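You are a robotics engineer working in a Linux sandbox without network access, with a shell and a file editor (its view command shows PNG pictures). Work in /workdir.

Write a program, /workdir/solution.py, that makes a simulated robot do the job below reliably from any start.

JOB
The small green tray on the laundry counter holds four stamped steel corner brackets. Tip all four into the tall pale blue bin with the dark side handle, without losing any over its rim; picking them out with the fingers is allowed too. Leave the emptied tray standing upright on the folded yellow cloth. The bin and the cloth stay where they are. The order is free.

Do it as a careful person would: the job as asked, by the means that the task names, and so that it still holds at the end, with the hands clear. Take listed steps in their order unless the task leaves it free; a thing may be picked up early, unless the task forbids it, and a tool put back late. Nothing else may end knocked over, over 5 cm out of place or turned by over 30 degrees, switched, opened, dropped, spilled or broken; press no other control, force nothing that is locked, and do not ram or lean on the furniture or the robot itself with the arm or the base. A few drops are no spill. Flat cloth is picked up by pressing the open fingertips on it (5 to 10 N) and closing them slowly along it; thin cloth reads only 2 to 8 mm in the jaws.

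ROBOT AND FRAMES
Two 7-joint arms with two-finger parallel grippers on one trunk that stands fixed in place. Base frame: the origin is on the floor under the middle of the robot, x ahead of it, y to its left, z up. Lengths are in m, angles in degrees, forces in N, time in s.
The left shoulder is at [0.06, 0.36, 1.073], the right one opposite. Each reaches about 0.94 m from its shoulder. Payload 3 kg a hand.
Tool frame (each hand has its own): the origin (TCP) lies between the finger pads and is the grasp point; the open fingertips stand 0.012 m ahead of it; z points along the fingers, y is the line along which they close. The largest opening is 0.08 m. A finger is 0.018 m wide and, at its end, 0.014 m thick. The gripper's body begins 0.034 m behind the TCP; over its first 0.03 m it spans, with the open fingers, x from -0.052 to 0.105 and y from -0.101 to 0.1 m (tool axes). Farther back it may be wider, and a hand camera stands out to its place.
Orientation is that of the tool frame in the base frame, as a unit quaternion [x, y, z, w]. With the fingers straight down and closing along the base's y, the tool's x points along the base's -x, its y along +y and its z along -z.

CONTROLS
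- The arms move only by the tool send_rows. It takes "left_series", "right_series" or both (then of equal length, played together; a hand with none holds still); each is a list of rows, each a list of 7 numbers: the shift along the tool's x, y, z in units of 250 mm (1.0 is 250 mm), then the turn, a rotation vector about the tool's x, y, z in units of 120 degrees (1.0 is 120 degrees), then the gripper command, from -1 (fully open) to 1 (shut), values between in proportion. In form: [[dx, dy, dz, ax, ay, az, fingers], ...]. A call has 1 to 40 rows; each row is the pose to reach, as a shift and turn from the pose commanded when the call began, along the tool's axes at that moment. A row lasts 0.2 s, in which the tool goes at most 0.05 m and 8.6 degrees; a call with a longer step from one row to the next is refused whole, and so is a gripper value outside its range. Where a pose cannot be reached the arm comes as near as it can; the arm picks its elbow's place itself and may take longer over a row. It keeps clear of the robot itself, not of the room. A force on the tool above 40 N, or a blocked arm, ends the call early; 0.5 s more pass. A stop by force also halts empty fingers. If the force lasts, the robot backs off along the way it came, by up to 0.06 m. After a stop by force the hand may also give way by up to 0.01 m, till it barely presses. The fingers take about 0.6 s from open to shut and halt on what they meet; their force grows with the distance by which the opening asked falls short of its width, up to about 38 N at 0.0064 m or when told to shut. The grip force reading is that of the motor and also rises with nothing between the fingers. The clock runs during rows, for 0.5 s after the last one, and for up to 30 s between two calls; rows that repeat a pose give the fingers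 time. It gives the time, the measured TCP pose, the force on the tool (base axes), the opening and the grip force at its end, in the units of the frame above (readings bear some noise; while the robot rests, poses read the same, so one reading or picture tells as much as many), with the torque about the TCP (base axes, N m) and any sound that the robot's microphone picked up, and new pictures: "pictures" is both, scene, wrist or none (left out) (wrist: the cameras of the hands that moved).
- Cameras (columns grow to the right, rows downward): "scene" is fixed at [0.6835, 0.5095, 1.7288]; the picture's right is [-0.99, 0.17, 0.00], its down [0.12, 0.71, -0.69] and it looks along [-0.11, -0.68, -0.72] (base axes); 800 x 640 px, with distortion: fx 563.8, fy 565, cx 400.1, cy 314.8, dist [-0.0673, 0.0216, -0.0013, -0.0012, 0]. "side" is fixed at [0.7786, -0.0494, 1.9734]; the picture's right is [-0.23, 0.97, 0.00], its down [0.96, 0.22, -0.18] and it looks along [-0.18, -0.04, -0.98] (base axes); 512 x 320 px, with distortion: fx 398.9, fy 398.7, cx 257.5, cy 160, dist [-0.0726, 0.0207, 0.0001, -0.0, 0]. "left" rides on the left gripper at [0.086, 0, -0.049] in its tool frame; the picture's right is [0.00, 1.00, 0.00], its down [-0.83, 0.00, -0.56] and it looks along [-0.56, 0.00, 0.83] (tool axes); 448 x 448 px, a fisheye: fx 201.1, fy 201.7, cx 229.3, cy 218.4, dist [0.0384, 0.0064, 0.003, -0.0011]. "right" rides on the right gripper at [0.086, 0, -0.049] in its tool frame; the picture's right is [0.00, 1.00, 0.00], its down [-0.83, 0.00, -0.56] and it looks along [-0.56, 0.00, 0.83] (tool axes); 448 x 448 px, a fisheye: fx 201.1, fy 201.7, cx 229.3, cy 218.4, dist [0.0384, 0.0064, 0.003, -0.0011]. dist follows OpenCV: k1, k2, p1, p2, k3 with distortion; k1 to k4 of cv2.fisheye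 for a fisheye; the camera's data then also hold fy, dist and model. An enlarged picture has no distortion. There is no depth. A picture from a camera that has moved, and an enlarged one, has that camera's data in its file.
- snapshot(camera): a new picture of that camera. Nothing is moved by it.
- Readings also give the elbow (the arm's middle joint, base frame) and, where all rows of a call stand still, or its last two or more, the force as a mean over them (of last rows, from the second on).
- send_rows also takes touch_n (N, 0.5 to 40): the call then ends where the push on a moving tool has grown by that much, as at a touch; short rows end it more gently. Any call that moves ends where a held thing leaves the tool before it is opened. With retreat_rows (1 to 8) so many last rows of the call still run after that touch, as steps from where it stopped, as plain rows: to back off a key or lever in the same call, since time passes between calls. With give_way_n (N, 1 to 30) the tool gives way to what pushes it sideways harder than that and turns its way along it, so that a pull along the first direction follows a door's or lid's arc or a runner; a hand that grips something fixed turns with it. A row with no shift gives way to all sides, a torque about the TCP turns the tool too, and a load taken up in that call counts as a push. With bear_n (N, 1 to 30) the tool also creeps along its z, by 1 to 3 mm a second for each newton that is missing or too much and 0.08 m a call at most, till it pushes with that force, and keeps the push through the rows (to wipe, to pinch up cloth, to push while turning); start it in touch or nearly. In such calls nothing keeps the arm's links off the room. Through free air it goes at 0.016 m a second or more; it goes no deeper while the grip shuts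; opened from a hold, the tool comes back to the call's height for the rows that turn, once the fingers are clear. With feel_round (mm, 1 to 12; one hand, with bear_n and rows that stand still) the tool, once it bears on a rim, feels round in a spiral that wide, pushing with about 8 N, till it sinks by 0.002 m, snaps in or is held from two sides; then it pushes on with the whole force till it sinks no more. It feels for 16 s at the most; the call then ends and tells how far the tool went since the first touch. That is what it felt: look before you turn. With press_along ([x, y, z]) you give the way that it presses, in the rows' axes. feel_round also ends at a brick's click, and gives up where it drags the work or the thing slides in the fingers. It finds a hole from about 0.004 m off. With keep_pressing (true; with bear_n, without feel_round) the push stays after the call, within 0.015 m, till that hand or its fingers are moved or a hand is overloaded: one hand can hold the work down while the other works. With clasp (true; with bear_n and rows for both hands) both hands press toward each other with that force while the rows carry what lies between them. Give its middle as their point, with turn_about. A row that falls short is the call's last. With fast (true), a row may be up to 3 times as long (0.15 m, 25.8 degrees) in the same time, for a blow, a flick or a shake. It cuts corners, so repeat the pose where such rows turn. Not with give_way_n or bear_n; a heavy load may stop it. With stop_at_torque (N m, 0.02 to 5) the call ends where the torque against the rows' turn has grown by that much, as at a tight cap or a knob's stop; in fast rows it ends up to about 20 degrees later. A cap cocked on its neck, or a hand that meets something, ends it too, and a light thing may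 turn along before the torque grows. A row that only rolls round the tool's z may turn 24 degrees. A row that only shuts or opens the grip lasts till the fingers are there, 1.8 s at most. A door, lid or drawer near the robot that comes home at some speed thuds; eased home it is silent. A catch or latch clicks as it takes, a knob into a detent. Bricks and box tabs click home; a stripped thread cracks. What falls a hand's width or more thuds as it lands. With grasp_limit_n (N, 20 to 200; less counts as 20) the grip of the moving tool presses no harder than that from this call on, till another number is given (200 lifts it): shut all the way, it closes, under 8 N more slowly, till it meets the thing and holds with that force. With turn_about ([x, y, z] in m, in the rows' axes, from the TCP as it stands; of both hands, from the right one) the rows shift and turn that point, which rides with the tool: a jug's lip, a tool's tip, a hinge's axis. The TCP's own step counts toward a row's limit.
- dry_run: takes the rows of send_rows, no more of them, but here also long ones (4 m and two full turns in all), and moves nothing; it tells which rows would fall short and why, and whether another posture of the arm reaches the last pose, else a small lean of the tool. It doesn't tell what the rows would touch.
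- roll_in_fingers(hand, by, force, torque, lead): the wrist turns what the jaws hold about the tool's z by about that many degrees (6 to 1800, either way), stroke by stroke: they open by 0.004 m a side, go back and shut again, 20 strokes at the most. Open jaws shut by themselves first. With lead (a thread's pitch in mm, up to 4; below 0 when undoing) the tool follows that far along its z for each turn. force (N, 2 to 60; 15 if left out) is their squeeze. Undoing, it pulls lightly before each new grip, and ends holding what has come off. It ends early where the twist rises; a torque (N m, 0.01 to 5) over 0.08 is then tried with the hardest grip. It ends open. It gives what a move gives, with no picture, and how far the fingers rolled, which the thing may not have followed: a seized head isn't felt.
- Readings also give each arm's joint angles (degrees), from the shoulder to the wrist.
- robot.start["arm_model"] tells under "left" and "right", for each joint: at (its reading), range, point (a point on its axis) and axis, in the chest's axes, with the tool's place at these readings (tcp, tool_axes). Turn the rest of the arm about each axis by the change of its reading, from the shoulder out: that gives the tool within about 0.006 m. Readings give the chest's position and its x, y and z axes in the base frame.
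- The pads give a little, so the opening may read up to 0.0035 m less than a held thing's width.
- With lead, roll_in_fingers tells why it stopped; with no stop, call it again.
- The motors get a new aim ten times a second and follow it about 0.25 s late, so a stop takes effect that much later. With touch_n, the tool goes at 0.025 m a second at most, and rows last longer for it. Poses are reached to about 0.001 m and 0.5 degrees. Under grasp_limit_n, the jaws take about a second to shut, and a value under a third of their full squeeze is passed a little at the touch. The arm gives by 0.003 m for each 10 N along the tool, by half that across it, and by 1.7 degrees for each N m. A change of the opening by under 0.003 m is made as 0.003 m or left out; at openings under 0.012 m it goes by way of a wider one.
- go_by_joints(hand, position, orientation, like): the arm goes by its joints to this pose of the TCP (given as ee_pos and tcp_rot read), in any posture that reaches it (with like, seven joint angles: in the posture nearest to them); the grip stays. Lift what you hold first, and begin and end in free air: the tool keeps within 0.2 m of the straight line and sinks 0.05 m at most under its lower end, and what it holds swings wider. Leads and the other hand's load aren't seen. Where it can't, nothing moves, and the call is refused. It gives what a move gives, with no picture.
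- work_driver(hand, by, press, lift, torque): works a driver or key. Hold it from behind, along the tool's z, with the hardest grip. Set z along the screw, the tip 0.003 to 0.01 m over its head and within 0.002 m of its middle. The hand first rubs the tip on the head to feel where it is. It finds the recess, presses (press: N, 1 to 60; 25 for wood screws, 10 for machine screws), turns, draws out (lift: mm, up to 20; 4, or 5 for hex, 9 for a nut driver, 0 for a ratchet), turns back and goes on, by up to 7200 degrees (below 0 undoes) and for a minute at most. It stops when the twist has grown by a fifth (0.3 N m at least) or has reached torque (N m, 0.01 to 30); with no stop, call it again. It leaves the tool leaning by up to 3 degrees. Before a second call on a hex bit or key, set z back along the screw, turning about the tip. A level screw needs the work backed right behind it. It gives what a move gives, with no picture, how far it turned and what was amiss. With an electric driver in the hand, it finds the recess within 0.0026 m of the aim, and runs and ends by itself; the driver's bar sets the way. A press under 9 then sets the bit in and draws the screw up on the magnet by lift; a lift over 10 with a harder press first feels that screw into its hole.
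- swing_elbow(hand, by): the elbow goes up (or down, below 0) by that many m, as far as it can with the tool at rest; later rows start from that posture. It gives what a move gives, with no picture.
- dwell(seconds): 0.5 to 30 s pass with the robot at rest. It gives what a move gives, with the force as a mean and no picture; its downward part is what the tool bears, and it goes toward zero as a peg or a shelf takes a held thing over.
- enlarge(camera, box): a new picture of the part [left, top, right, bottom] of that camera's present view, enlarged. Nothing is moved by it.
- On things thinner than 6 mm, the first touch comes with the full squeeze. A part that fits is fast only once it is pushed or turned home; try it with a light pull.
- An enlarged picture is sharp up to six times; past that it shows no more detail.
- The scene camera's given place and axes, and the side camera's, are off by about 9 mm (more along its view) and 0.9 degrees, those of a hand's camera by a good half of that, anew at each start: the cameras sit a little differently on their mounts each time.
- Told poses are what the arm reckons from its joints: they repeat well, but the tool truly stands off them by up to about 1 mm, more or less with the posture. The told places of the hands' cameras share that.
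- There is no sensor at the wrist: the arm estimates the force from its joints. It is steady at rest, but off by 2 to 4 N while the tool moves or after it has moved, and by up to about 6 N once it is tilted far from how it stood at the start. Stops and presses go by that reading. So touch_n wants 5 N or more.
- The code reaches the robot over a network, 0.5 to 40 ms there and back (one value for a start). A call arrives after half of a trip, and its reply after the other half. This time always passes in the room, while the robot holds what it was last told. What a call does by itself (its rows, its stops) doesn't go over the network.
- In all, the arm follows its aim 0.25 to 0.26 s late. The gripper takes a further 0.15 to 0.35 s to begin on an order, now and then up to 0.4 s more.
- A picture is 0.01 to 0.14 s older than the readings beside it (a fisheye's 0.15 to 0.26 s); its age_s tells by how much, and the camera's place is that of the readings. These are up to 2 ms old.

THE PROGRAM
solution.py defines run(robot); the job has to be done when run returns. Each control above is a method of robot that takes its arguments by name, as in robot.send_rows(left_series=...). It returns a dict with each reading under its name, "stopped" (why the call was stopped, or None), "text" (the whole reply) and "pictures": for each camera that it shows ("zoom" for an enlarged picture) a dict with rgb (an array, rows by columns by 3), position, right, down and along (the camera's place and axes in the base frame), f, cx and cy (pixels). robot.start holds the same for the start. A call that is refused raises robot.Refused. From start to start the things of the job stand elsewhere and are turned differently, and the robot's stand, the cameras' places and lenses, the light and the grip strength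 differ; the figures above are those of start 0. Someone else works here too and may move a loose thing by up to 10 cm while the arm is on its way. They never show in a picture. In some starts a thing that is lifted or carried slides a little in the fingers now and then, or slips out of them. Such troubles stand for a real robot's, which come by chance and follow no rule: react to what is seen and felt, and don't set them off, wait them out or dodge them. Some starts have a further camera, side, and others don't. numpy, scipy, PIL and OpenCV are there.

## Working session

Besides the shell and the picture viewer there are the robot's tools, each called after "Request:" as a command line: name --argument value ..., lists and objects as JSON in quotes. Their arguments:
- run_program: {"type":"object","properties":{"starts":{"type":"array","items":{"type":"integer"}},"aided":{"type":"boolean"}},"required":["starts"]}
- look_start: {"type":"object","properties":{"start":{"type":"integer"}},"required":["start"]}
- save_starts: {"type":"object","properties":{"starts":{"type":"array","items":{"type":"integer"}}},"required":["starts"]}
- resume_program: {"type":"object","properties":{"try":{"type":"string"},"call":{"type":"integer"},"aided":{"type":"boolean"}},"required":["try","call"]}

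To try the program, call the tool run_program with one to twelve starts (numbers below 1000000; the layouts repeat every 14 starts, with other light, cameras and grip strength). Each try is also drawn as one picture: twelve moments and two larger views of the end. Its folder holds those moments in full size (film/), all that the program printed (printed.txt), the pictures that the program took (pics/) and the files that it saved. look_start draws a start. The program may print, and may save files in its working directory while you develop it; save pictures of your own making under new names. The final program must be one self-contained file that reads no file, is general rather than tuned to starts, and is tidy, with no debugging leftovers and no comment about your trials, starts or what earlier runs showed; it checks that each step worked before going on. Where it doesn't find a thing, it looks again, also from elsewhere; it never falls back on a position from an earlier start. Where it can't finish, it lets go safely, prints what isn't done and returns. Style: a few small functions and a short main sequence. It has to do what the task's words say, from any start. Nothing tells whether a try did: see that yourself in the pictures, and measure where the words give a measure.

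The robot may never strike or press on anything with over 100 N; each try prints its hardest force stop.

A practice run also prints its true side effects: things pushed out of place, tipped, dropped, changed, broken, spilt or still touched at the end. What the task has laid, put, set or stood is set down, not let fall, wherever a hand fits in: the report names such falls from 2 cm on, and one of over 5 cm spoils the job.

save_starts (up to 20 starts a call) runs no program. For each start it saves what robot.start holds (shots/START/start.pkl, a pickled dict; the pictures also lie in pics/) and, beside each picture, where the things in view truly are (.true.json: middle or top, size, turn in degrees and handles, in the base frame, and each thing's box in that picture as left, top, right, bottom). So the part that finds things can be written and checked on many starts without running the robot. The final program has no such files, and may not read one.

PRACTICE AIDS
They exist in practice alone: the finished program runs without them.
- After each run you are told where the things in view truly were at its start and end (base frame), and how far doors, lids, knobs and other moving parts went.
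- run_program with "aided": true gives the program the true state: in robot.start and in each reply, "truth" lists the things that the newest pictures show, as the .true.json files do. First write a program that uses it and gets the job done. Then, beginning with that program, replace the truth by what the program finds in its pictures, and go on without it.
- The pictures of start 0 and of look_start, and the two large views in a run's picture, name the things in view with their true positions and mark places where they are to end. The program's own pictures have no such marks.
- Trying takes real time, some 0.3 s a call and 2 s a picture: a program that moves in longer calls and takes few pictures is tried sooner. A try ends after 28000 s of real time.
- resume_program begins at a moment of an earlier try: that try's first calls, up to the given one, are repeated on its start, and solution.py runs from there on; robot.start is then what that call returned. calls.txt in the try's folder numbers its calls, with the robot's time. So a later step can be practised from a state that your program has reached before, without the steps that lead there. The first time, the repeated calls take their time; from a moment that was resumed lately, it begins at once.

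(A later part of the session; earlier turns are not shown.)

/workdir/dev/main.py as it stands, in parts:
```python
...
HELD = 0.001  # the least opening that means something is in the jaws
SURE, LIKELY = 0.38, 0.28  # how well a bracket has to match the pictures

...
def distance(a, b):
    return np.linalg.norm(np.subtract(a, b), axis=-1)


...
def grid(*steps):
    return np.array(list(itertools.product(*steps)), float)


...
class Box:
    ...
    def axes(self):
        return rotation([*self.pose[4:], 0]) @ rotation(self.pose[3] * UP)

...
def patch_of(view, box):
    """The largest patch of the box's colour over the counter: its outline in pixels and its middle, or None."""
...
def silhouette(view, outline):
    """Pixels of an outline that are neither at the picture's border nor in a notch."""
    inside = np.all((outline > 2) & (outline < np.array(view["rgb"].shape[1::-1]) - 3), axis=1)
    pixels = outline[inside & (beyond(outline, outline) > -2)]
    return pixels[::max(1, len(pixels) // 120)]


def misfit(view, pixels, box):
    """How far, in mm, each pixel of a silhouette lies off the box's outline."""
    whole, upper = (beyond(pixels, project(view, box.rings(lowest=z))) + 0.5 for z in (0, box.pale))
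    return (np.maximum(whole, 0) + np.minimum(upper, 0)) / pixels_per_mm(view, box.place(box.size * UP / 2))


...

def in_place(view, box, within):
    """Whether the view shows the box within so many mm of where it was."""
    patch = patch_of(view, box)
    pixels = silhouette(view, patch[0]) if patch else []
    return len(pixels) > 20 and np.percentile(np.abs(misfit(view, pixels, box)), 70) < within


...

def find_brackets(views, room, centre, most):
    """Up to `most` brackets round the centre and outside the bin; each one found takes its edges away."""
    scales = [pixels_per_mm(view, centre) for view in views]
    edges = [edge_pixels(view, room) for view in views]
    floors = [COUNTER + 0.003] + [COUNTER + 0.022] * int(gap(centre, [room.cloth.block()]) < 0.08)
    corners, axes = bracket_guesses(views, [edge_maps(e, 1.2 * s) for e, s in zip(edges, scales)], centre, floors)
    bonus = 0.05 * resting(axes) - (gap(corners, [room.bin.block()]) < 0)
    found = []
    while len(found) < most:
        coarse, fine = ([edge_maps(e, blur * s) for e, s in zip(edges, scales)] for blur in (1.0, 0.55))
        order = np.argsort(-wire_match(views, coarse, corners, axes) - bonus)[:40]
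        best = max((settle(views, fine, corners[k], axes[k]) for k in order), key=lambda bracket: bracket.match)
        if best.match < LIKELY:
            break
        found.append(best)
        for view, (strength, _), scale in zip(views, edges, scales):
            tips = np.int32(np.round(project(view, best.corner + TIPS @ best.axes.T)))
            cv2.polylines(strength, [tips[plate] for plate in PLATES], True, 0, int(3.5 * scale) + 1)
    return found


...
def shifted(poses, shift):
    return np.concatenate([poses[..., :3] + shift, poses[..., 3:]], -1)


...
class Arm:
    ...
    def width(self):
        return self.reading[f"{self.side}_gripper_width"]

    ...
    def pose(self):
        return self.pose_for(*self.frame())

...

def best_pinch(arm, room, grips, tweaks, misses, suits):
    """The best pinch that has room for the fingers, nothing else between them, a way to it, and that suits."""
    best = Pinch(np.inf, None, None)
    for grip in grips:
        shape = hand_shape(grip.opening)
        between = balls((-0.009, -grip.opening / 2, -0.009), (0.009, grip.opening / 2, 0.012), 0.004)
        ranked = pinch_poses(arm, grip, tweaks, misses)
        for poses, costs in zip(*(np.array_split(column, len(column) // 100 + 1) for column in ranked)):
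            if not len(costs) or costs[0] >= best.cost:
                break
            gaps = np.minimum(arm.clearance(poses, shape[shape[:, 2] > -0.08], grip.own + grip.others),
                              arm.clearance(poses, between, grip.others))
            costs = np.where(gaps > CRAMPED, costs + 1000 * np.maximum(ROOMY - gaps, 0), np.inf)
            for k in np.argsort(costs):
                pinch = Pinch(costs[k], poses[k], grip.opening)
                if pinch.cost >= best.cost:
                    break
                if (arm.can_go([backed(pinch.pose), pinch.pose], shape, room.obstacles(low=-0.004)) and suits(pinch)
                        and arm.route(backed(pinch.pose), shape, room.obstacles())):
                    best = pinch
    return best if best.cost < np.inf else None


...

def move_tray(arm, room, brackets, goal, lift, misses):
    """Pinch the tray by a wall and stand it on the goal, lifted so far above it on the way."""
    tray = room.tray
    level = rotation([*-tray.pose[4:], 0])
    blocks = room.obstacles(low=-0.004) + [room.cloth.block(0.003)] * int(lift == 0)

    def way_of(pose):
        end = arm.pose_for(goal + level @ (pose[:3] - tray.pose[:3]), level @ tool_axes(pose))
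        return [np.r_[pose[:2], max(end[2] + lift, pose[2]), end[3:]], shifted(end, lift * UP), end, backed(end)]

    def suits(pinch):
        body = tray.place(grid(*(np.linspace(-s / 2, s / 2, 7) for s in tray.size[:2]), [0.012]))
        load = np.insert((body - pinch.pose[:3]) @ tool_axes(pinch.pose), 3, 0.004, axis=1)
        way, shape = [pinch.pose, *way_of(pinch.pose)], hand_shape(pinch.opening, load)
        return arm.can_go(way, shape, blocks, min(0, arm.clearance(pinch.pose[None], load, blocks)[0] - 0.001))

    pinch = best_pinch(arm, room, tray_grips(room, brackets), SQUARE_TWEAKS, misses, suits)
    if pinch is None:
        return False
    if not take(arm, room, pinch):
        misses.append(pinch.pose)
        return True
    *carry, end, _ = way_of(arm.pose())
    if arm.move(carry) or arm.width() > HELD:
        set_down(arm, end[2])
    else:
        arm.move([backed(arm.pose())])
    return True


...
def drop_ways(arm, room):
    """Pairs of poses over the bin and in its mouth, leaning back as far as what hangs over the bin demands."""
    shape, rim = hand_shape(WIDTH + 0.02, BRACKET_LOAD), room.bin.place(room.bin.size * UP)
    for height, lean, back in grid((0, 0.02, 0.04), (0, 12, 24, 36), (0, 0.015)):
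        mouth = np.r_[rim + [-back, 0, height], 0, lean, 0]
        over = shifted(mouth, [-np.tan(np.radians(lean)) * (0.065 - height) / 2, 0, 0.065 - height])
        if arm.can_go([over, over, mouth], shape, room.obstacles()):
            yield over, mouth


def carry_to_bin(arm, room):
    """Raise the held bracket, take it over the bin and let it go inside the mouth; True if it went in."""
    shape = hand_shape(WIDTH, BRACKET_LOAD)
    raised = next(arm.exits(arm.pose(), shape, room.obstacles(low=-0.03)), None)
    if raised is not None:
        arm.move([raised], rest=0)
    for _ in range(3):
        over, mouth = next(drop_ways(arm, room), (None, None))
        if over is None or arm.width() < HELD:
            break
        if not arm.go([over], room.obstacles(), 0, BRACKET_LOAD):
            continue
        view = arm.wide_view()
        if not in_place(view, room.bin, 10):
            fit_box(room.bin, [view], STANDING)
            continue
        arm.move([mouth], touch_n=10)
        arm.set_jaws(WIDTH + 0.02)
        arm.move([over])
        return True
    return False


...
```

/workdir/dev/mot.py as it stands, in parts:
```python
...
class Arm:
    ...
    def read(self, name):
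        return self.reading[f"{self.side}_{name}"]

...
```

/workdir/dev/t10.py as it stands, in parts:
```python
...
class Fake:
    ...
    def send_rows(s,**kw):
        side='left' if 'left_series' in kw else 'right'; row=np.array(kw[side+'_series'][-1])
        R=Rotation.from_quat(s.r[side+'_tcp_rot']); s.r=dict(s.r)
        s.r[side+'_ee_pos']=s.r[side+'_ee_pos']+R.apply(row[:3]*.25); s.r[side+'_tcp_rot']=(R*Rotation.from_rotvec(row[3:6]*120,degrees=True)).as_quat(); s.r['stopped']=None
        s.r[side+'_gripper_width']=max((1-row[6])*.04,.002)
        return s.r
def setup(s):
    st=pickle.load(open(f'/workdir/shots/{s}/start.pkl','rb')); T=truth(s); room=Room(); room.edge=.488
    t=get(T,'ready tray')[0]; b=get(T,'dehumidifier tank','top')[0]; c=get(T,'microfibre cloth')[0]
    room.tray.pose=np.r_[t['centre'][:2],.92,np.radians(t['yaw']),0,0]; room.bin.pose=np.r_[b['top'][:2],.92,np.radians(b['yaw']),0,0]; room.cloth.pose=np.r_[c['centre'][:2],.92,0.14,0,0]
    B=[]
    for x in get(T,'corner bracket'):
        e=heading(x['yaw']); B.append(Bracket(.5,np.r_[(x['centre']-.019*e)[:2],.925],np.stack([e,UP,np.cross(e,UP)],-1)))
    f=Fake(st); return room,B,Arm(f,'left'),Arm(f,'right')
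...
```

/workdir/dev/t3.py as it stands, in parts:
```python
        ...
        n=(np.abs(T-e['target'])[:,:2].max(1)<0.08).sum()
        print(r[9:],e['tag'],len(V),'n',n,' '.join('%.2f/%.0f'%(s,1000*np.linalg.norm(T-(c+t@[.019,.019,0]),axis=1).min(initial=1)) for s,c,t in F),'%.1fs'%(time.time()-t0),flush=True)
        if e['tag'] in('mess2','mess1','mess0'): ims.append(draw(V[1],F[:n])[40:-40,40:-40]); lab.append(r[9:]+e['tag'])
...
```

```bash
cd /workdir/dev; python - <<'E'
s=open('main.py').read()
s=s.replace('''    for height, lean, back in grid((0, 0.02, 0.04), (0, 12, 24, 36), (0, 0.015)):
        mouth = np.r_[rim + [-back, 0, height], 0, lean, 0]
        over = shifted(mouth, [-np.tan(np.radians(lean)) * (0.065 - height) / 2, 0, 0.065 - height])
''','''    for back, height, lean in grid((0, 0.015, 0.03, 0.045, 0.06), (0, 0.02, 0.04), (0, 12, 24, 36)):
        mouth, over = (np.r_[rim + shift, 0, lean, 0] for shift in ([-back / 3, 0, height], [-back, 0, 0.065]))
''')
open('main.py','w').write(s)
E
python t10.py | grep drop | cut -c40-130
cat > trace.py <<'E'
"""Development wrapper: logs what main.py does and compares with the truth when aided."""
import sys,time,pickle,traceback,numpy as np
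import main
from main import *
S=type('S',(),dict(truth=None,t=0,log=[],depth=0))
def get(name,key='centre'): return [t for t in S.truth or [] if t['name']==name and key in t]
def say(*a): print('%6.1f'%S.t,' '*S.depth,*a)
class Rec:
    def __init__(s,robot): s.r=robot; s.start=robot.start; S.truth=robot.start.get('truth'); s.Refused=robot.Refused; s.n=0
    def __getattr__(s,n):
        def f(**kw):
            o=getattr(s.r,n)(**kw); s.n+=1; S.n=s.n; S.t=o.get('time_s',S.t)
            if o.get('pictures'): S.truth=o.get('truth')
            extra=[l for l in o['text'].split('\n') if 'reach' in l or 'hardest' in l and o['stopped'] or 'heard' in l]
            if o['stopped'] or extra:
                side='left' if 'left_series' in kw else 'right'
                say('! #%d'%s.n,(o['stopped'] or '').split(';')[0][:110],extra,o[side+'_ee_pos'],o[side+'_force'],o[side+'_gripper_width'])
            return o
        return f
def hook(name,show,owner=main):
    f=getattr(owner,name)
    def g(*a,**k):
        t0=time.time(); r=f(*a,**k); txt=show(r,*a,**k)
        if txt is not None: say(name,txt,'(%.0fs)'%(time.time()-t0) if time.time()-t0>3 else '')
        return r
    setattr(owner,name,g)
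def show_fit(r,box,views,leeway):
    if r is None: return box.colour+' FAILED'
    t={'green':get('ready tray'),'blue':get('dehumidifier tank','top'),'yellow':get('microfibre cloth')}[box.colour]
    e=((box.pose[:2]-t[0].get('centre',t[0].get('top'))[:2])*1000).round(),round((np.degrees(box.pose[3])-t[0].get('yaw',8)+90)%180-90) if t else '' if t else 0
    return '%s %d views %s %s err %s %s'%(box.colour,len(views),box.pose[:3].round(3),np.degrees(box.pose[3:]).round(),*e)
def show_fit_safe(r,box,views,leeway):
    try: return show_fit(r,box,views,leeway)
    except IndexError: return '%s %d views %s %s'%(box.colour,len(views),box.pose[:3].round(3),np.degrees(box.pose[3:]).round())
def show_br(r,views,room,centre,most):
    T=np.array([t['centre'] for t in get('corner bracket')]).reshape(-1,3)
    S.log.append(dict(views=[{k:v for k,v in w.items()} for w in views],centre=centre,most=most,truth=S.truth,found=[tuple(b) for b in r],t=S.t,room=(room.edge,room.tray.pose,room.bin.pose,room.cloth.pose)))
    return 'L%d at %s: '%(len(S.log)-1,centre[:2].round(2))+' '.join('%.2f/%.0f'%(b.match,1000*distance(T,b.corner+b.axes@[.019,.019,0]).min(initial=.999)) for b in r)+('  true here: %s'%[(t['centre'],t['tilt']) for t in get('corner bracket') if t['tilt']>5 and np.abs(t['centre']-centre)[:2].max()<0.1] if len(T) else '')
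def show_inplace(r,view,box,within):
    p=patch_of(view,box); m=np.percentile(np.abs(misfit(view,silhouette(view,p[0]),box)),70) if p else -1
    return None if r and m<0.6*within else '%s %s %.1f'%(box.colour,r,m)
def install():
    np.set_printoptions(precision=3,suppress=True,linewidth=200)
    hook('fit_box',show_fit_safe); hook('find_brackets',show_br); hook('in_place',show_inplace)
    hook('best_pinch',lambda r,*a:r and '%.1f %s %.3f'%(r.cost,r.pose.round(3),r.opening) or 'NONE')
    hook('take',lambda r,arm,*a:'#%d %s width %.4f'%(S.n,r,arm.width()))
    hook('carry_to_bin',lambda r,*a:'#%d %s'%(S.n,r))
    hook('move_tray',lambda r,arm,room,b,goal,*a:'#%d %s to %s'%(S.n,r,goal))
    hook('go',lambda r,*a,**k:None if r else 'FAILED',main.Arm)
def run(robot,job=None):
    out=sys.stdout; sys.stdout=open('out.txt','w',buffering=1); install(); t0=time.time()
    try: (job or main.run)(Rec(robot))
    except Exception: traceback.print_exc(file=sys.stdout); print('CRASH',file=out)
    say('real %.0f s'%(time.time()-t0))
    pickle.dump(S.log,open('log.pkl','wb'))
E
mv trace.py tracer.py; cat > ../solution.py <<'E'
import sys; sys.path.insert(0,'/workdir/dev')
from tracer import run
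E
```

```text
5/30'] 0.4s drop [ 0.78  -0.289  1.09   0.    24.     0.   ] True left 3 True [  0.66   0.1
7/30'] 0.3s drop [ 0.67 -0.28  1.07  0.    0.    0.  ] True left 3 True [  0.65   0.18   1.
7/30'] 0.3s drop [ 0.763 -0.253  1.07   0.    12.     0.   ] True left 3 True [ 0.71  0.26 
8/16'] 0.4s drop None None left 3 True [  0.63   0.2    1.01 -89.     0.     0.  ]
5/30'] 0.3s drop [ 0.616 -0.322  1.07   0.     0.     0.   ] True left 3 True [  0.72   0.2
8/30'] 0.4s drop [ 0.627 -0.269  1.07   0.     0.     0.   ] True left 3 True [ 0.71  0.26 
8/30'] 0.4s drop [ 0.667 -0.254  1.07   0.     0.     0.   ] True left 3 True [  0.64   0.1
7/16'] 0.4s drop [ 0.78  -0.268  1.09   0.    24.     0.   ] True left 3 True [  0.72   0.2
5/30'] 0.3s drop [ 0.689 -0.218  1.07   0.     0.     0.   ] True left 3 True [  0.71   0.2
9/16'] 0.5s drop [ 0.582 -0.278  1.07   0.     0.     0.   ] True left 3 True [ 0.71  0.21 
6/30'] 0.6s drop [ 0.587 -0.304  1.07   0.     0.     0.   ] True left 3 True [  0.71   0.2
7/30'] 0.4s drop [ 0.782 -0.217  1.11   0.    36.     0.   ] True left 3 True [  0.65   0.1
5/30'] 0.4s drop [ 0.688 -0.284  1.07   0.     0.     0.   ] True left 3 True [  0.65   0.1
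8/30'] 0.5s drop [ 0.784 -0.217  1.11   0.    36.     0.   ] True left 3 True [  0.64   0.1
```

Request:
run_program --starts '[28,33]' --aided true

```text
start 28: the program ran to its end; ended at 221 s after 148 calls; force stops 0; side effects: none; picture: runs/009_start28/film.png
truly, at the start (base frame, m): corner bracket middle [0.698, -0.005, 0.944], turned -145.0 degrees; dehumidifier tank top [0.79, -0.289, 0.924], turned 165.0 degrees; corner bracket middle [0.727, -0.046, 0.944], turned -145.0 degrees; corner bracket middle [0.739, 0.024, 0.944], turned -145.0 degrees; corner bracket middle [0.768, -0.017, 0.944], turned -145.0 degrees; ready tray middle [0.733, -0.011, 0.932], turned -55.0 degrees; microfibre cloth middle [0.692, 0.212, 0.931], its own corners [[0.776, 0.321, 0.923], [0.766, 0.325, 0.928], [0.764, 0.324, 0.934], [0.778, 0.302, 0.941]], 28% lying open; first element switch middle [0.818, -0.425, 1.34], turned to 50.0 degrees (shut 0.0, open 50.0)
truly, at the end (base frame, m): corner bracket middle [0.848, -0.268, 0.926], turned 13.0 degrees; dehumidifier tank top [0.79, -0.289, 0.924], turned 165.0 degrees; corner bracket middle [0.837, -0.274, 0.932], turned 134.0 degrees; corner bracket middle [0.742, -0.329, 0.932], turned -36.0 degrees; corner bracket middle [0.778, -0.282, 0.944], turned -175.0 degrees; ready tray middle [0.689, 0.21, 0.954], turned -56.0 degrees; microfibre cloth middle [0.692, 0.212, 0.931], its own corners [[0.776, 0.321, 0.923], [0.766, 0.325, 0.928], [0.764, 0.324, 0.934], [0.778, 0.302, 0.941]], 28% lying open; first element switch middle [0.818, -0.425, 1.34], turned to 50.0 degrees (shut 0.0, open 50.0); second element switch middle [0.818, -0.495, 1.34], turned to 50.0 degrees (shut 0.0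, open 50.0); loop shut-off valve middle [0.698, -0.662, 1.494], turned to 90.0 degrees (shut 0.0, open 90.0); boiler temperature dial middle [0.815, -0.47, 1.455], turned to 90.0 degrees (shut 0.0, open 180.0); pump speed dial middle [0.807, -0.623, 1.3], turned to 60.0 degrees (shut 0.0, open 120.0)
truly, parts that move: first element switch turns from 0 (shut) to 50 (open) degrees: 50 at the start, 50 to 50 on the way, 50 at the end; second element switch turns from 0 (shut) to 50 (open) degrees: 50 at the start, 50 to 50 on the way, 50 at the end; boiler temperature dial turns from 0 (shut) to 180 (open) degrees: 90 at the start, 90 to 90 on the way, 90 at the end; pump speed dial turns from 0 (shut) to 120 (open) degrees: 60 at the start, 60 to 60 on the way, 60 at the end; loop shut-off valve turns from 0 (shut) to 90 (open) degrees: 90 at the start, 90 to 90 on the way, 90 at the end; drying rack breaker turns from 0 (shut) to 50 (open) degrees: 50 at the start, 50 to 50 on the way, 50 at the end

start 33: the program ran to its end; ended at 236 s after 152 calls; force stops 0; side effects: none; picture: runs/009_start33/film.png
truly, at the start (base frame, m): corner bracket middle [0.82, -0.063, 0.944], turned 81.0 degrees; dehumidifier tank top [0.627, -0.269, 0.924], turned 77.0 degrees; corner bracket middle [0.77, -0.055, 0.944], turned 81.0 degrees; corner bracket middle [0.812, -0.112, 0.944], turned 81.0 degrees; corner bracket middle [0.762, -0.104, 0.944], turned 81.0 degrees; ready tray middle [0.791, -0.083, 0.932], turned 171.0 degrees; microfibre cloth middle [0.692, 0.212, 0.931], its own corners [[0.776, 0.321, 0.923], [0.766, 0.325, 0.928], [0.764, 0.324, 0.934], [0.778, 0.302, 0.941]], 28% lying open; first element switch middle [0.818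, -0.425, 1.34], turned to 50.0 degrees (shut 0.0, open 50.0); second element switch middle [0.818, -0.495, 1.34], turned to 50.0 degrees (shut 0.0, open 50.0); boiler temperature dial middle [0.815, -0.47, 1.455], turned to 90.0 degrees (shut 0.0, open 180.0); dehumidifier tank middle [0.651, -0.275, 0.995], turned 77.0 degrees; pump speed dial middle [0.807, -0.623, 1.3], turned to 60.0 degrees (shut 0.0, open 120.0)
truly, at the end (base frame, m): corner bracket middle [0.631, -0.263, 0.944], turned 10.0 degrees; dehumidifier tank top [0.627, -0.269, 0.924], turned 77.0 degrees; corner bracket middle [0.688, -0.25, 0.926], turned 75.0 degrees; corner bracket middle [0.62, -0.315, 0.932], turned -16.0 degrees; corner bracket middle [0.653, -0.247, 0.932], turned 8.0 degrees; ready tray middle [0.688, 0.207, 0.954], turned 170.0 degrees; microfibre cloth middle [0.692, 0.212, 0.931], its own corners [[0.776, 0.321, 0.923], [0.766, 0.325, 0.928], [0.764, 0.324, 0.934], [0.778, 0.301, 0.941]], 28% lying open; dehumidifier tank middle [0.651, -0.275, 0.995], turned 77.0 degrees; first element switch middle [0.818, -0.425, 1.34], turned to 50.0 degrees (shut 0.0, open 50.0); second element switch middle [0.818, -0.495, 1.34], turned to 50.0 degrees (shut 0.0, open 50.0); boiler temperature dial middle [0.815, -0.47, 1.455], turned to 90.0 degrees (shut 0.0, open 180.0); pump speed dial middle [0.807, -0.623, 1.3], turned to 60.0 degrees (shut 0.0, open 120.0)
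truly, parts that move: first element switch turns from 0 (shut) to 50 (open) degrees: 50 at the start, 50 to 50 on the way, 50 at the end; second element switch turns from 0 (shut) to 50 (open) degrees: 50 at the start, 50 to 50 on the way, 50 at the end; boiler temperature dial turns from 0 (shut) to 180 (open) degrees: 90 at the start, 90 to 90 on the way, 90 at the end; pump speed dial turns from 0 (shut) to 120 (open) degrees: 60 at the start, 60 to 60 on the way, 60 at the end; main breaker turns from 0 (shut) to 50 (open) degrees: 50 at the start, 50 to 50 on the way, 50 at the end
```

```bash
cd /workdir/runs; cat 009_start28/out.txt 009_start33/out.txt | cut -c1-220
```

```text
   7.8  fit_box blue 2 views [ 0.786 -0.29   0.92 ] [-18.   0.   0.] err [-4. -1.] -3 
   7.8  fit_box yellow 2 views [0.682 0.198 0.92 ] [98.  0.  0.] err [-10. -14.] -90 
  16.8  fit_box green 3 views [ 0.733 -0.01   0.92 ] [125.   0.   0.] err [-0.  1.] 0 
  16.8  fit_box blue 2 views [ 0.785 -0.287  0.92 ] [-18.   0.   0.] err [-5.  2.] -3 
  16.8  fit_box yellow 2 views [0.687 0.209 0.92 ] [8. 0. 0.] err [-5. -3.] 0 
  25.9  fit_box green 3 views [ 0.733 -0.01   0.92 ] [125.  -0.   0.] err [-0.  1.] 0 
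  25.9  find_brackets L0 at [ 0.73 -0.01]: 0.46/4 0.43/2 0.36/1 0.36/3  true here: [] (3s)
  25.9  best_pinch 0.7 [ 0.71   0.044  0.939 34.682  0.08  -0.115] 0.018 
  36.6  take #23 True width 0.0025 (10s)
  39.3  ! #25 stopped in row 2 (right hand): the force on the tool changed by as much as was asked [] [0.6305, 0.0296, 0.9401] [0.2, 1.2, 1.1] 0.0025
  42.3  move_tray #27 True to [ 0.654 -0.024  0.92 ] (19s)
  49.2  fit_box green 3 views [ 0.653 -0.024  0.921] [124.  -1.   1.] err [-1.  1.] -1 
  57.4  fit_box green 3 views [ 0.653 -0.025  0.921] [124.  -1.   1.] err [-1.  0.] -1 
  57.4  find_brackets L1 at [ 0.65 -0.02]: 0.42/5 0.42/4 0.40/4 0.38/2  true here: [] (3s)
  57.4  best_pinch 0.1 [ 0.634 -0.006  0.962 35.489  0.104 -0.146] 0.030 
  67.6  take #45 True width 0.0152 (12s)
  78.1  ! #52  ['heard: thud'] [0.7749, -0.2865, 1.0906] [-0.6, 1.3, 1.4] 0.0362
  79.2  carry_to_bin #53 True (17s)
  89.7  fit_box green 3 views [ 0.653 -0.024  0.921] [124.  -1.   1.] err [-1.  1.] -1 
  89.7  find_brackets L2 at [ 0.65 -0.02]: 0.43/3 0.42/5 0.41/4  true here: [] 
  89.7  best_pinch 0.1 [ 0.662 -0.048  0.962 33.861  0.105 -0.157] 0.030 
  99.3  take #66 True width 0.0152 (11s)
 109.3  ! #73  ['heard: thud'] [0.7755, -0.2862, 1.0897] [-1.9, 1.6, -0.4] 0.0362
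 110.4  carry_to_bin #74 True (17s)
 120.7  fit_box green 3 views [ 0.653 -0.025  0.921] [124.  -1.   1.] err [-1.  0.] -1 
 120.7  find_brackets L3 at [ 0.65 -0.02]: 0.45/3 0.40/2  true here: [] 
 120.7  best_pinch 0.1 [ 0.702 -0.02   0.961 35.004  0.391 -0.559] 0.030 
 130.1  take #87 True width 0.0152 (10s)
 131.2  in_place green True 2.9 
 140.3  ! #94  ['heard: thud'] [0.7748, -0.2862, 1.0894] [-1.8, 0.3, 1.1] 0.0362
 141.4  carry_to_bin #95 True (15s)
 148.8  fit_box green 3 views [ 0.653 -0.024  0.92 ] [124.   0.  -0.] err [-1.  1.] -1 
 158.8  fit_box green 3 views [ 0.653 -0.025  0.92 ] [124.  -0.   2.] err [-1.  0.] -1 
 158.8  find_brackets L4 at [ 0.65 -0.02]: 0.51/2  true here: [] 
 158.8  best_pinch 0.5 [ 0.675  0.021  0.959 33.839  0.236 -0.352] 0.030 
 167.9  take #114 True width 0.0152 (10s)
 169.0  in_place green True 2.8 
 178.4  ! #121  ['heard: thud'] [0.7747, -0.2866, 1.0896] [-1.6, 0.3, 1.0] 0.0362
 179.5  carry_to_bin #122 True (16s)
 192.7  fit_box green 3 views [ 0.654 -0.025  0.92 ] [124.   0.   0.] err [ 0. -0.] -1 
 192.7  fit_box yellow 1 views [0.689 0.209 0.92 ] [8. 0. 0.] err [-3. -3.] 0 
 192.7  best_pinch 0.5 [  0.617  -0.065   0.939 -55.776   0.      0.   ] 0.018 
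 201.8  take #135 True width 0.0030 (9s)
 206.8  ! #137 stopped in row 3 (left hand): the force on the tool changed by as much as was asked [] [0.6508, 0.1695, 0.9589] [0.1, -1.1, 0.3] 0.003
 209.8  move_tray #139 True to [0.689 0.209 0.941] (27s)
 215.8  fit_box green 3 views [0.689 0.21  0.94 ] [124.  -0.  -1.] err [ 0. -0.] 0 
 215.8  fit_box yellow 1 views [0.687 0.204 0.92 ] [99.  0.  0.] err [-5. -8.] -89 
remaining 0
 220.9  real 307 s
   8.9  fit_box blue 2 views [ 0.625 -0.271  0.92 ] [76.  0.  0.] err [-2. -2.] -1 
   8.9  fit_box yellow 2 views [0.693 0.206 0.92 ] [8. 0. 0.] err [ 1. -6.] 0 
  17.1  fit_box green 3 views [ 0.792 -0.084  0.92 ] [-10.   0.   0.] err [ 1. -1.] -1 
  17.1  fit_box blue 2 views [ 0.626 -0.27   0.92 ] [76.  0.  0.] err [-1. -1.] -1 
  17.1  fit_box yellow 2 views [0.693 0.208 0.92 ] [8. 0. 0.] err [ 1. -4.] 0 
  26.6  fit_box green 3 views [ 0.792 -0.083  0.919] [-10.  -0.   0.] err [ 1. -0.] -1 
  26.6  find_brackets L0 at [ 0.79 -0.08]: 0.53/1 0.51/2 0.49/1 0.43/2  true here: [] (3s)
  26.6  best_pinch 2.9 [ 0.801 -0.031  0.938 -9.553 11.774 -2.342] 0.018 
  38.0  take #23 True width 0.0028 (11s)
  41.4  ! #25 stopped in row 2 (right hand): the force on the tool changed by as much as was asked [] [0.6592, 0.0447, 0.9384] [0.4, -0.4, -1.2] 0.0028
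  44.3  move_tray #27 True to [ 0.65  -0.008  0.92 ] (21s)
  50.5  fit_box green 3 views [ 0.65  -0.008  0.92 ] [-10.  -0.   0.] err [1. 0.] -1 
  59.1  fit_box green 3 views [ 0.65  -0.008  0.918] [-10.  -0.  -0.] err [ 1. -0.] -1 
  59.1  find_brackets L1 at [ 0.65 -0.01]: 0.55/1 0.54/1 0.49/1 0.43/1  true here: [] (3s)
  59.1  best_pinch 0.4 [ 0.676 -0.003  0.958 80.766  0.553 -0.09 ] 0.030 
  69.7  take #45 True width 0.0160 (13s)
  80.9  ! #52  ['heard: thud'] [0.6261, -0.2703, 1.0694] [-0.2, 0.3, 0.6] 0.036
  82.2  carry_to_bin #53 True (18s)
  89.8  fit_box green 3 views [ 0.65  -0.007  0.917] [-10.   0.  -1.] err [1. 1.] -1 
  89.8  find_brackets L2 at [ 0.65 -0.01]: 0.49/2 0.45/1 0.35/1  true here: [] 
  89.8  best_pinch 0.4 [ 0.618 -0.043  0.958 80.763  0.047 -0.008] 0.030 
  99.7  take #64 True width 0.0160 (12s)
 100.9  in_place green True 3.4 
 111.0  ! #71  ['heard: thud'] [0.6263, -0.2698, 1.07] [-1.1, 0.2, -1.3] 0.036
 112.3  carry_to_bin #72 True (18s)
 119.9  fit_box green 3 views [ 0.65  -0.008  0.918] [-10.  -0.  -0.] err [1. 0.] -1 
 119.9  find_brackets L3 at [ 0.65 -0.01]: 0.47/1 0.42/1  true here: [] 
 119.9  best_pinch 0.3 [ 0.627  0.005  0.958 80.897 -0.131  0.021] 0.030 
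 129.6  take #83 True width 0.0160 (11s)
 142.2  carry_to_bin #91 True (17s)
 149.7  fit_box green 3 views [ 0.651 -0.008  0.917] [-10.   0.  -1.] err [2. 0.] -1 
 149.7  find_brackets L4 at [ 0.65 -0.01]: 0.43/1  true here: [] 
 149.7  best_pinch 0.4 [ 0.668 -0.051  0.958 78.262  0.613 -0.127] 0.030 
 159.0  take #102 True width 0.0160 (10s)
 160.2  in_place green False 5.4 
 162.4  ! #105 stopped in row 2 (right hand): the force on the tool changed by as much as was asked [] [0.6667, -0.05, 0.9582] [-1.9, -1.0, -1.8] 0.016
 173.8  fit_box green 3 views [ 0.65  -0.008  0.919] [-10.   0.   0.] err [1. 0.] -1 
 173.8  find_brackets L5 at [ 0.65 -0.01]: 0.53/0  true here: [] 
 173.8  best_pinch 1.5 [ 0.666 -0.05   0.939 78.521  1.369 -0.278] 0.030 
 178.3  in_place green True 2.5 
 183.2  take #118 True width 0.0160 (10s)
 184.3  in_place green True 3.5 
 194.8  ! #125  ['heard: thud'] [0.6262, -0.2698, 1.0703] [0.1, 0.2, -1.6] 0.036
 196.1  carry_to_bin #126 True (18s)
 208.6  fit_box green 3 views [ 0.649 -0.008  0.92 ] [-9.  0.  0.] err [-0.  0.] 0 
 208.6  fit_box yellow 1 views [0.688 0.208 0.92 ] [8. 0. 0.] err [-4. -4.] 0 
 208.6  best_pinch 0.8 [ 0.669  0.043  0.939 -9.187  0.     0.   ] 0.018 
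 216.5  take #139 True width 0.0028 (8s)
 221.6  ! #141 stopped in row 3 (left hand): the force on the tool changed by as much as was asked [] [0.709, 0.2594, 0.9586] [-1.5, 0.3, 0.6] 0.0028
 224.5  move_tray #143 True to [0.688 0.208 0.941] (27s)
 231.1  fit_box green 3 views [0.687 0.207 0.941] [-9.  0.  0.] err [-1. -0.] 1 
 231.1  fit_box yellow 1 views [0.687 0.205 0.92 ] [99.  0.  0.] err [-5. -7.] -89 
remaining 0
 236.1  real 333 s
```

View /workdir/runs/009_start28/film.png

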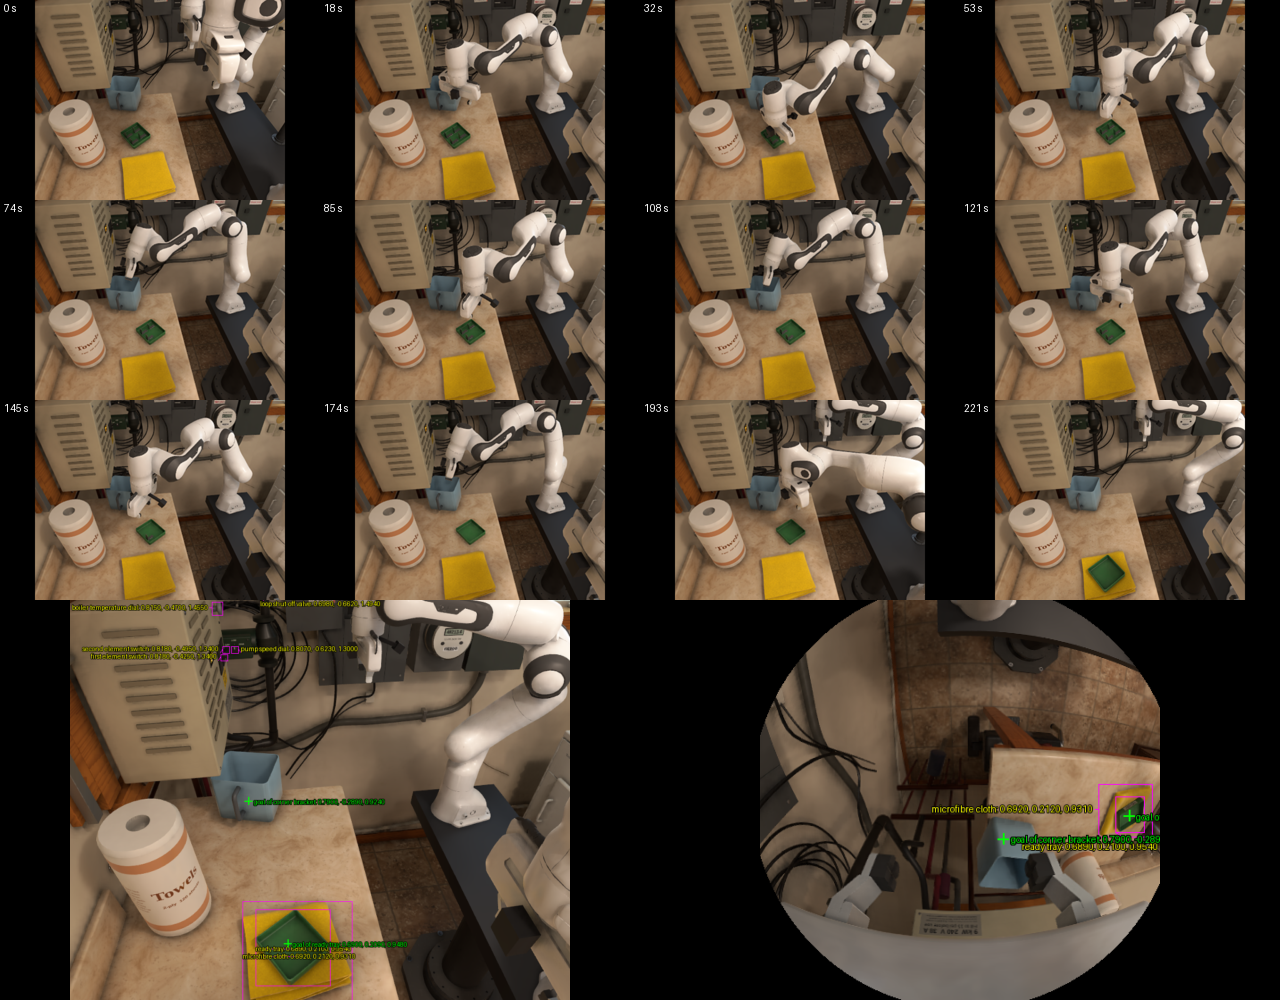

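```bash
cd /workdir/runs; grep -h -A1 "held thing left" 00[45]_*/out.txt | grep -v '^--' | python -c "
import sys,re,ast
for l in sys.stdin:
    if l.startswith('lost'):
        T=ast.literal_eval(l[5:]); print('    ',[(t['centre'],t['tilt']) for t in T if t['tilt']>5 and t['centre'][1]>-0.17])
    elif 'held thing' in l: print(l.split()[1],re.findall(r'\((\w+) hand',l)[0],l.strip().split('] [')[-1])
"; sed -n '/^# Looking/,$p' ../dev/main.py | grep -n "^def \|^class "; wc -l ../dev/main.py
```

```text
47.0 right 0.5594, 0.0616, 1.077] 0.0
     [([0.61, 0.003, 0.932], 90)]
82.3 left 0.5832, 0.0931, 0.9785] 0.0
28.3 right 0.5757, -0.0074, 1.0361] 0.0
     []
38.7 right 0.5709, 0.0124, 1.0362] 0.0
     [([0.613, -0.021, 0.932], 90)]
88.5 left 0.623, 0.1304, 0.9775] 0.0
32.3 right 0.6878, 0.0036, 1.0501] 0.0
     [([0.744, 0.01, 0.944], 53)]
86.2 left 0.6467, 0.1919, 0.979] 0.0
49.4 right 0.7565, 0.0192, 1.0566] 0.0
     [([0.762, 0.02, 0.932], 90)]
13.5 right 0.5223, 0.0523, 1.1175] 0.0
     [([0.583, 0.106, 0.931], 82)]
27.9 right 0.6024, -0.0168, 1.037] 0.0
     [([0.583, 0.106, 0.931], 82)]
4:class Stuck(Exception):
8:def lookouts(arm):
14:def view_poses(arm, target, turn, slant):
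27:def look_at(arm, room, target):
38:def look_at_tray(arm, room):
52:def survey(arm):
79:def pinch_poses(arm, grip, tweaks, misses):
94:def best_pinch(arm, room, grips, tweaks, misses, suits):
117:def bracket_grips(room, brackets, misses):
130:def trust(bracket, misses):
135:def tray_grips(room, brackets):
145:def take(arm, room, pinch):
163:def tray_stayed(arm, room):
168:def set_down(arm, height):
182:def move_tray(arm, room, brackets, goal, lift, misses):
212:def elbow_room(arm, room, spots):
218:def make_room(arm, room):
233:def stand_tray_on_cloth(arm, room):
251:def search_spots(room, near):
260:def next_pinch(arm, room, remaining, near, misses):
274:def drop_ways(arm, room):
283:def carry_to_bin(arm, room):
306:def empty_tray(arm, room):
328:def run(robot):
879 ../dev/main.py
```

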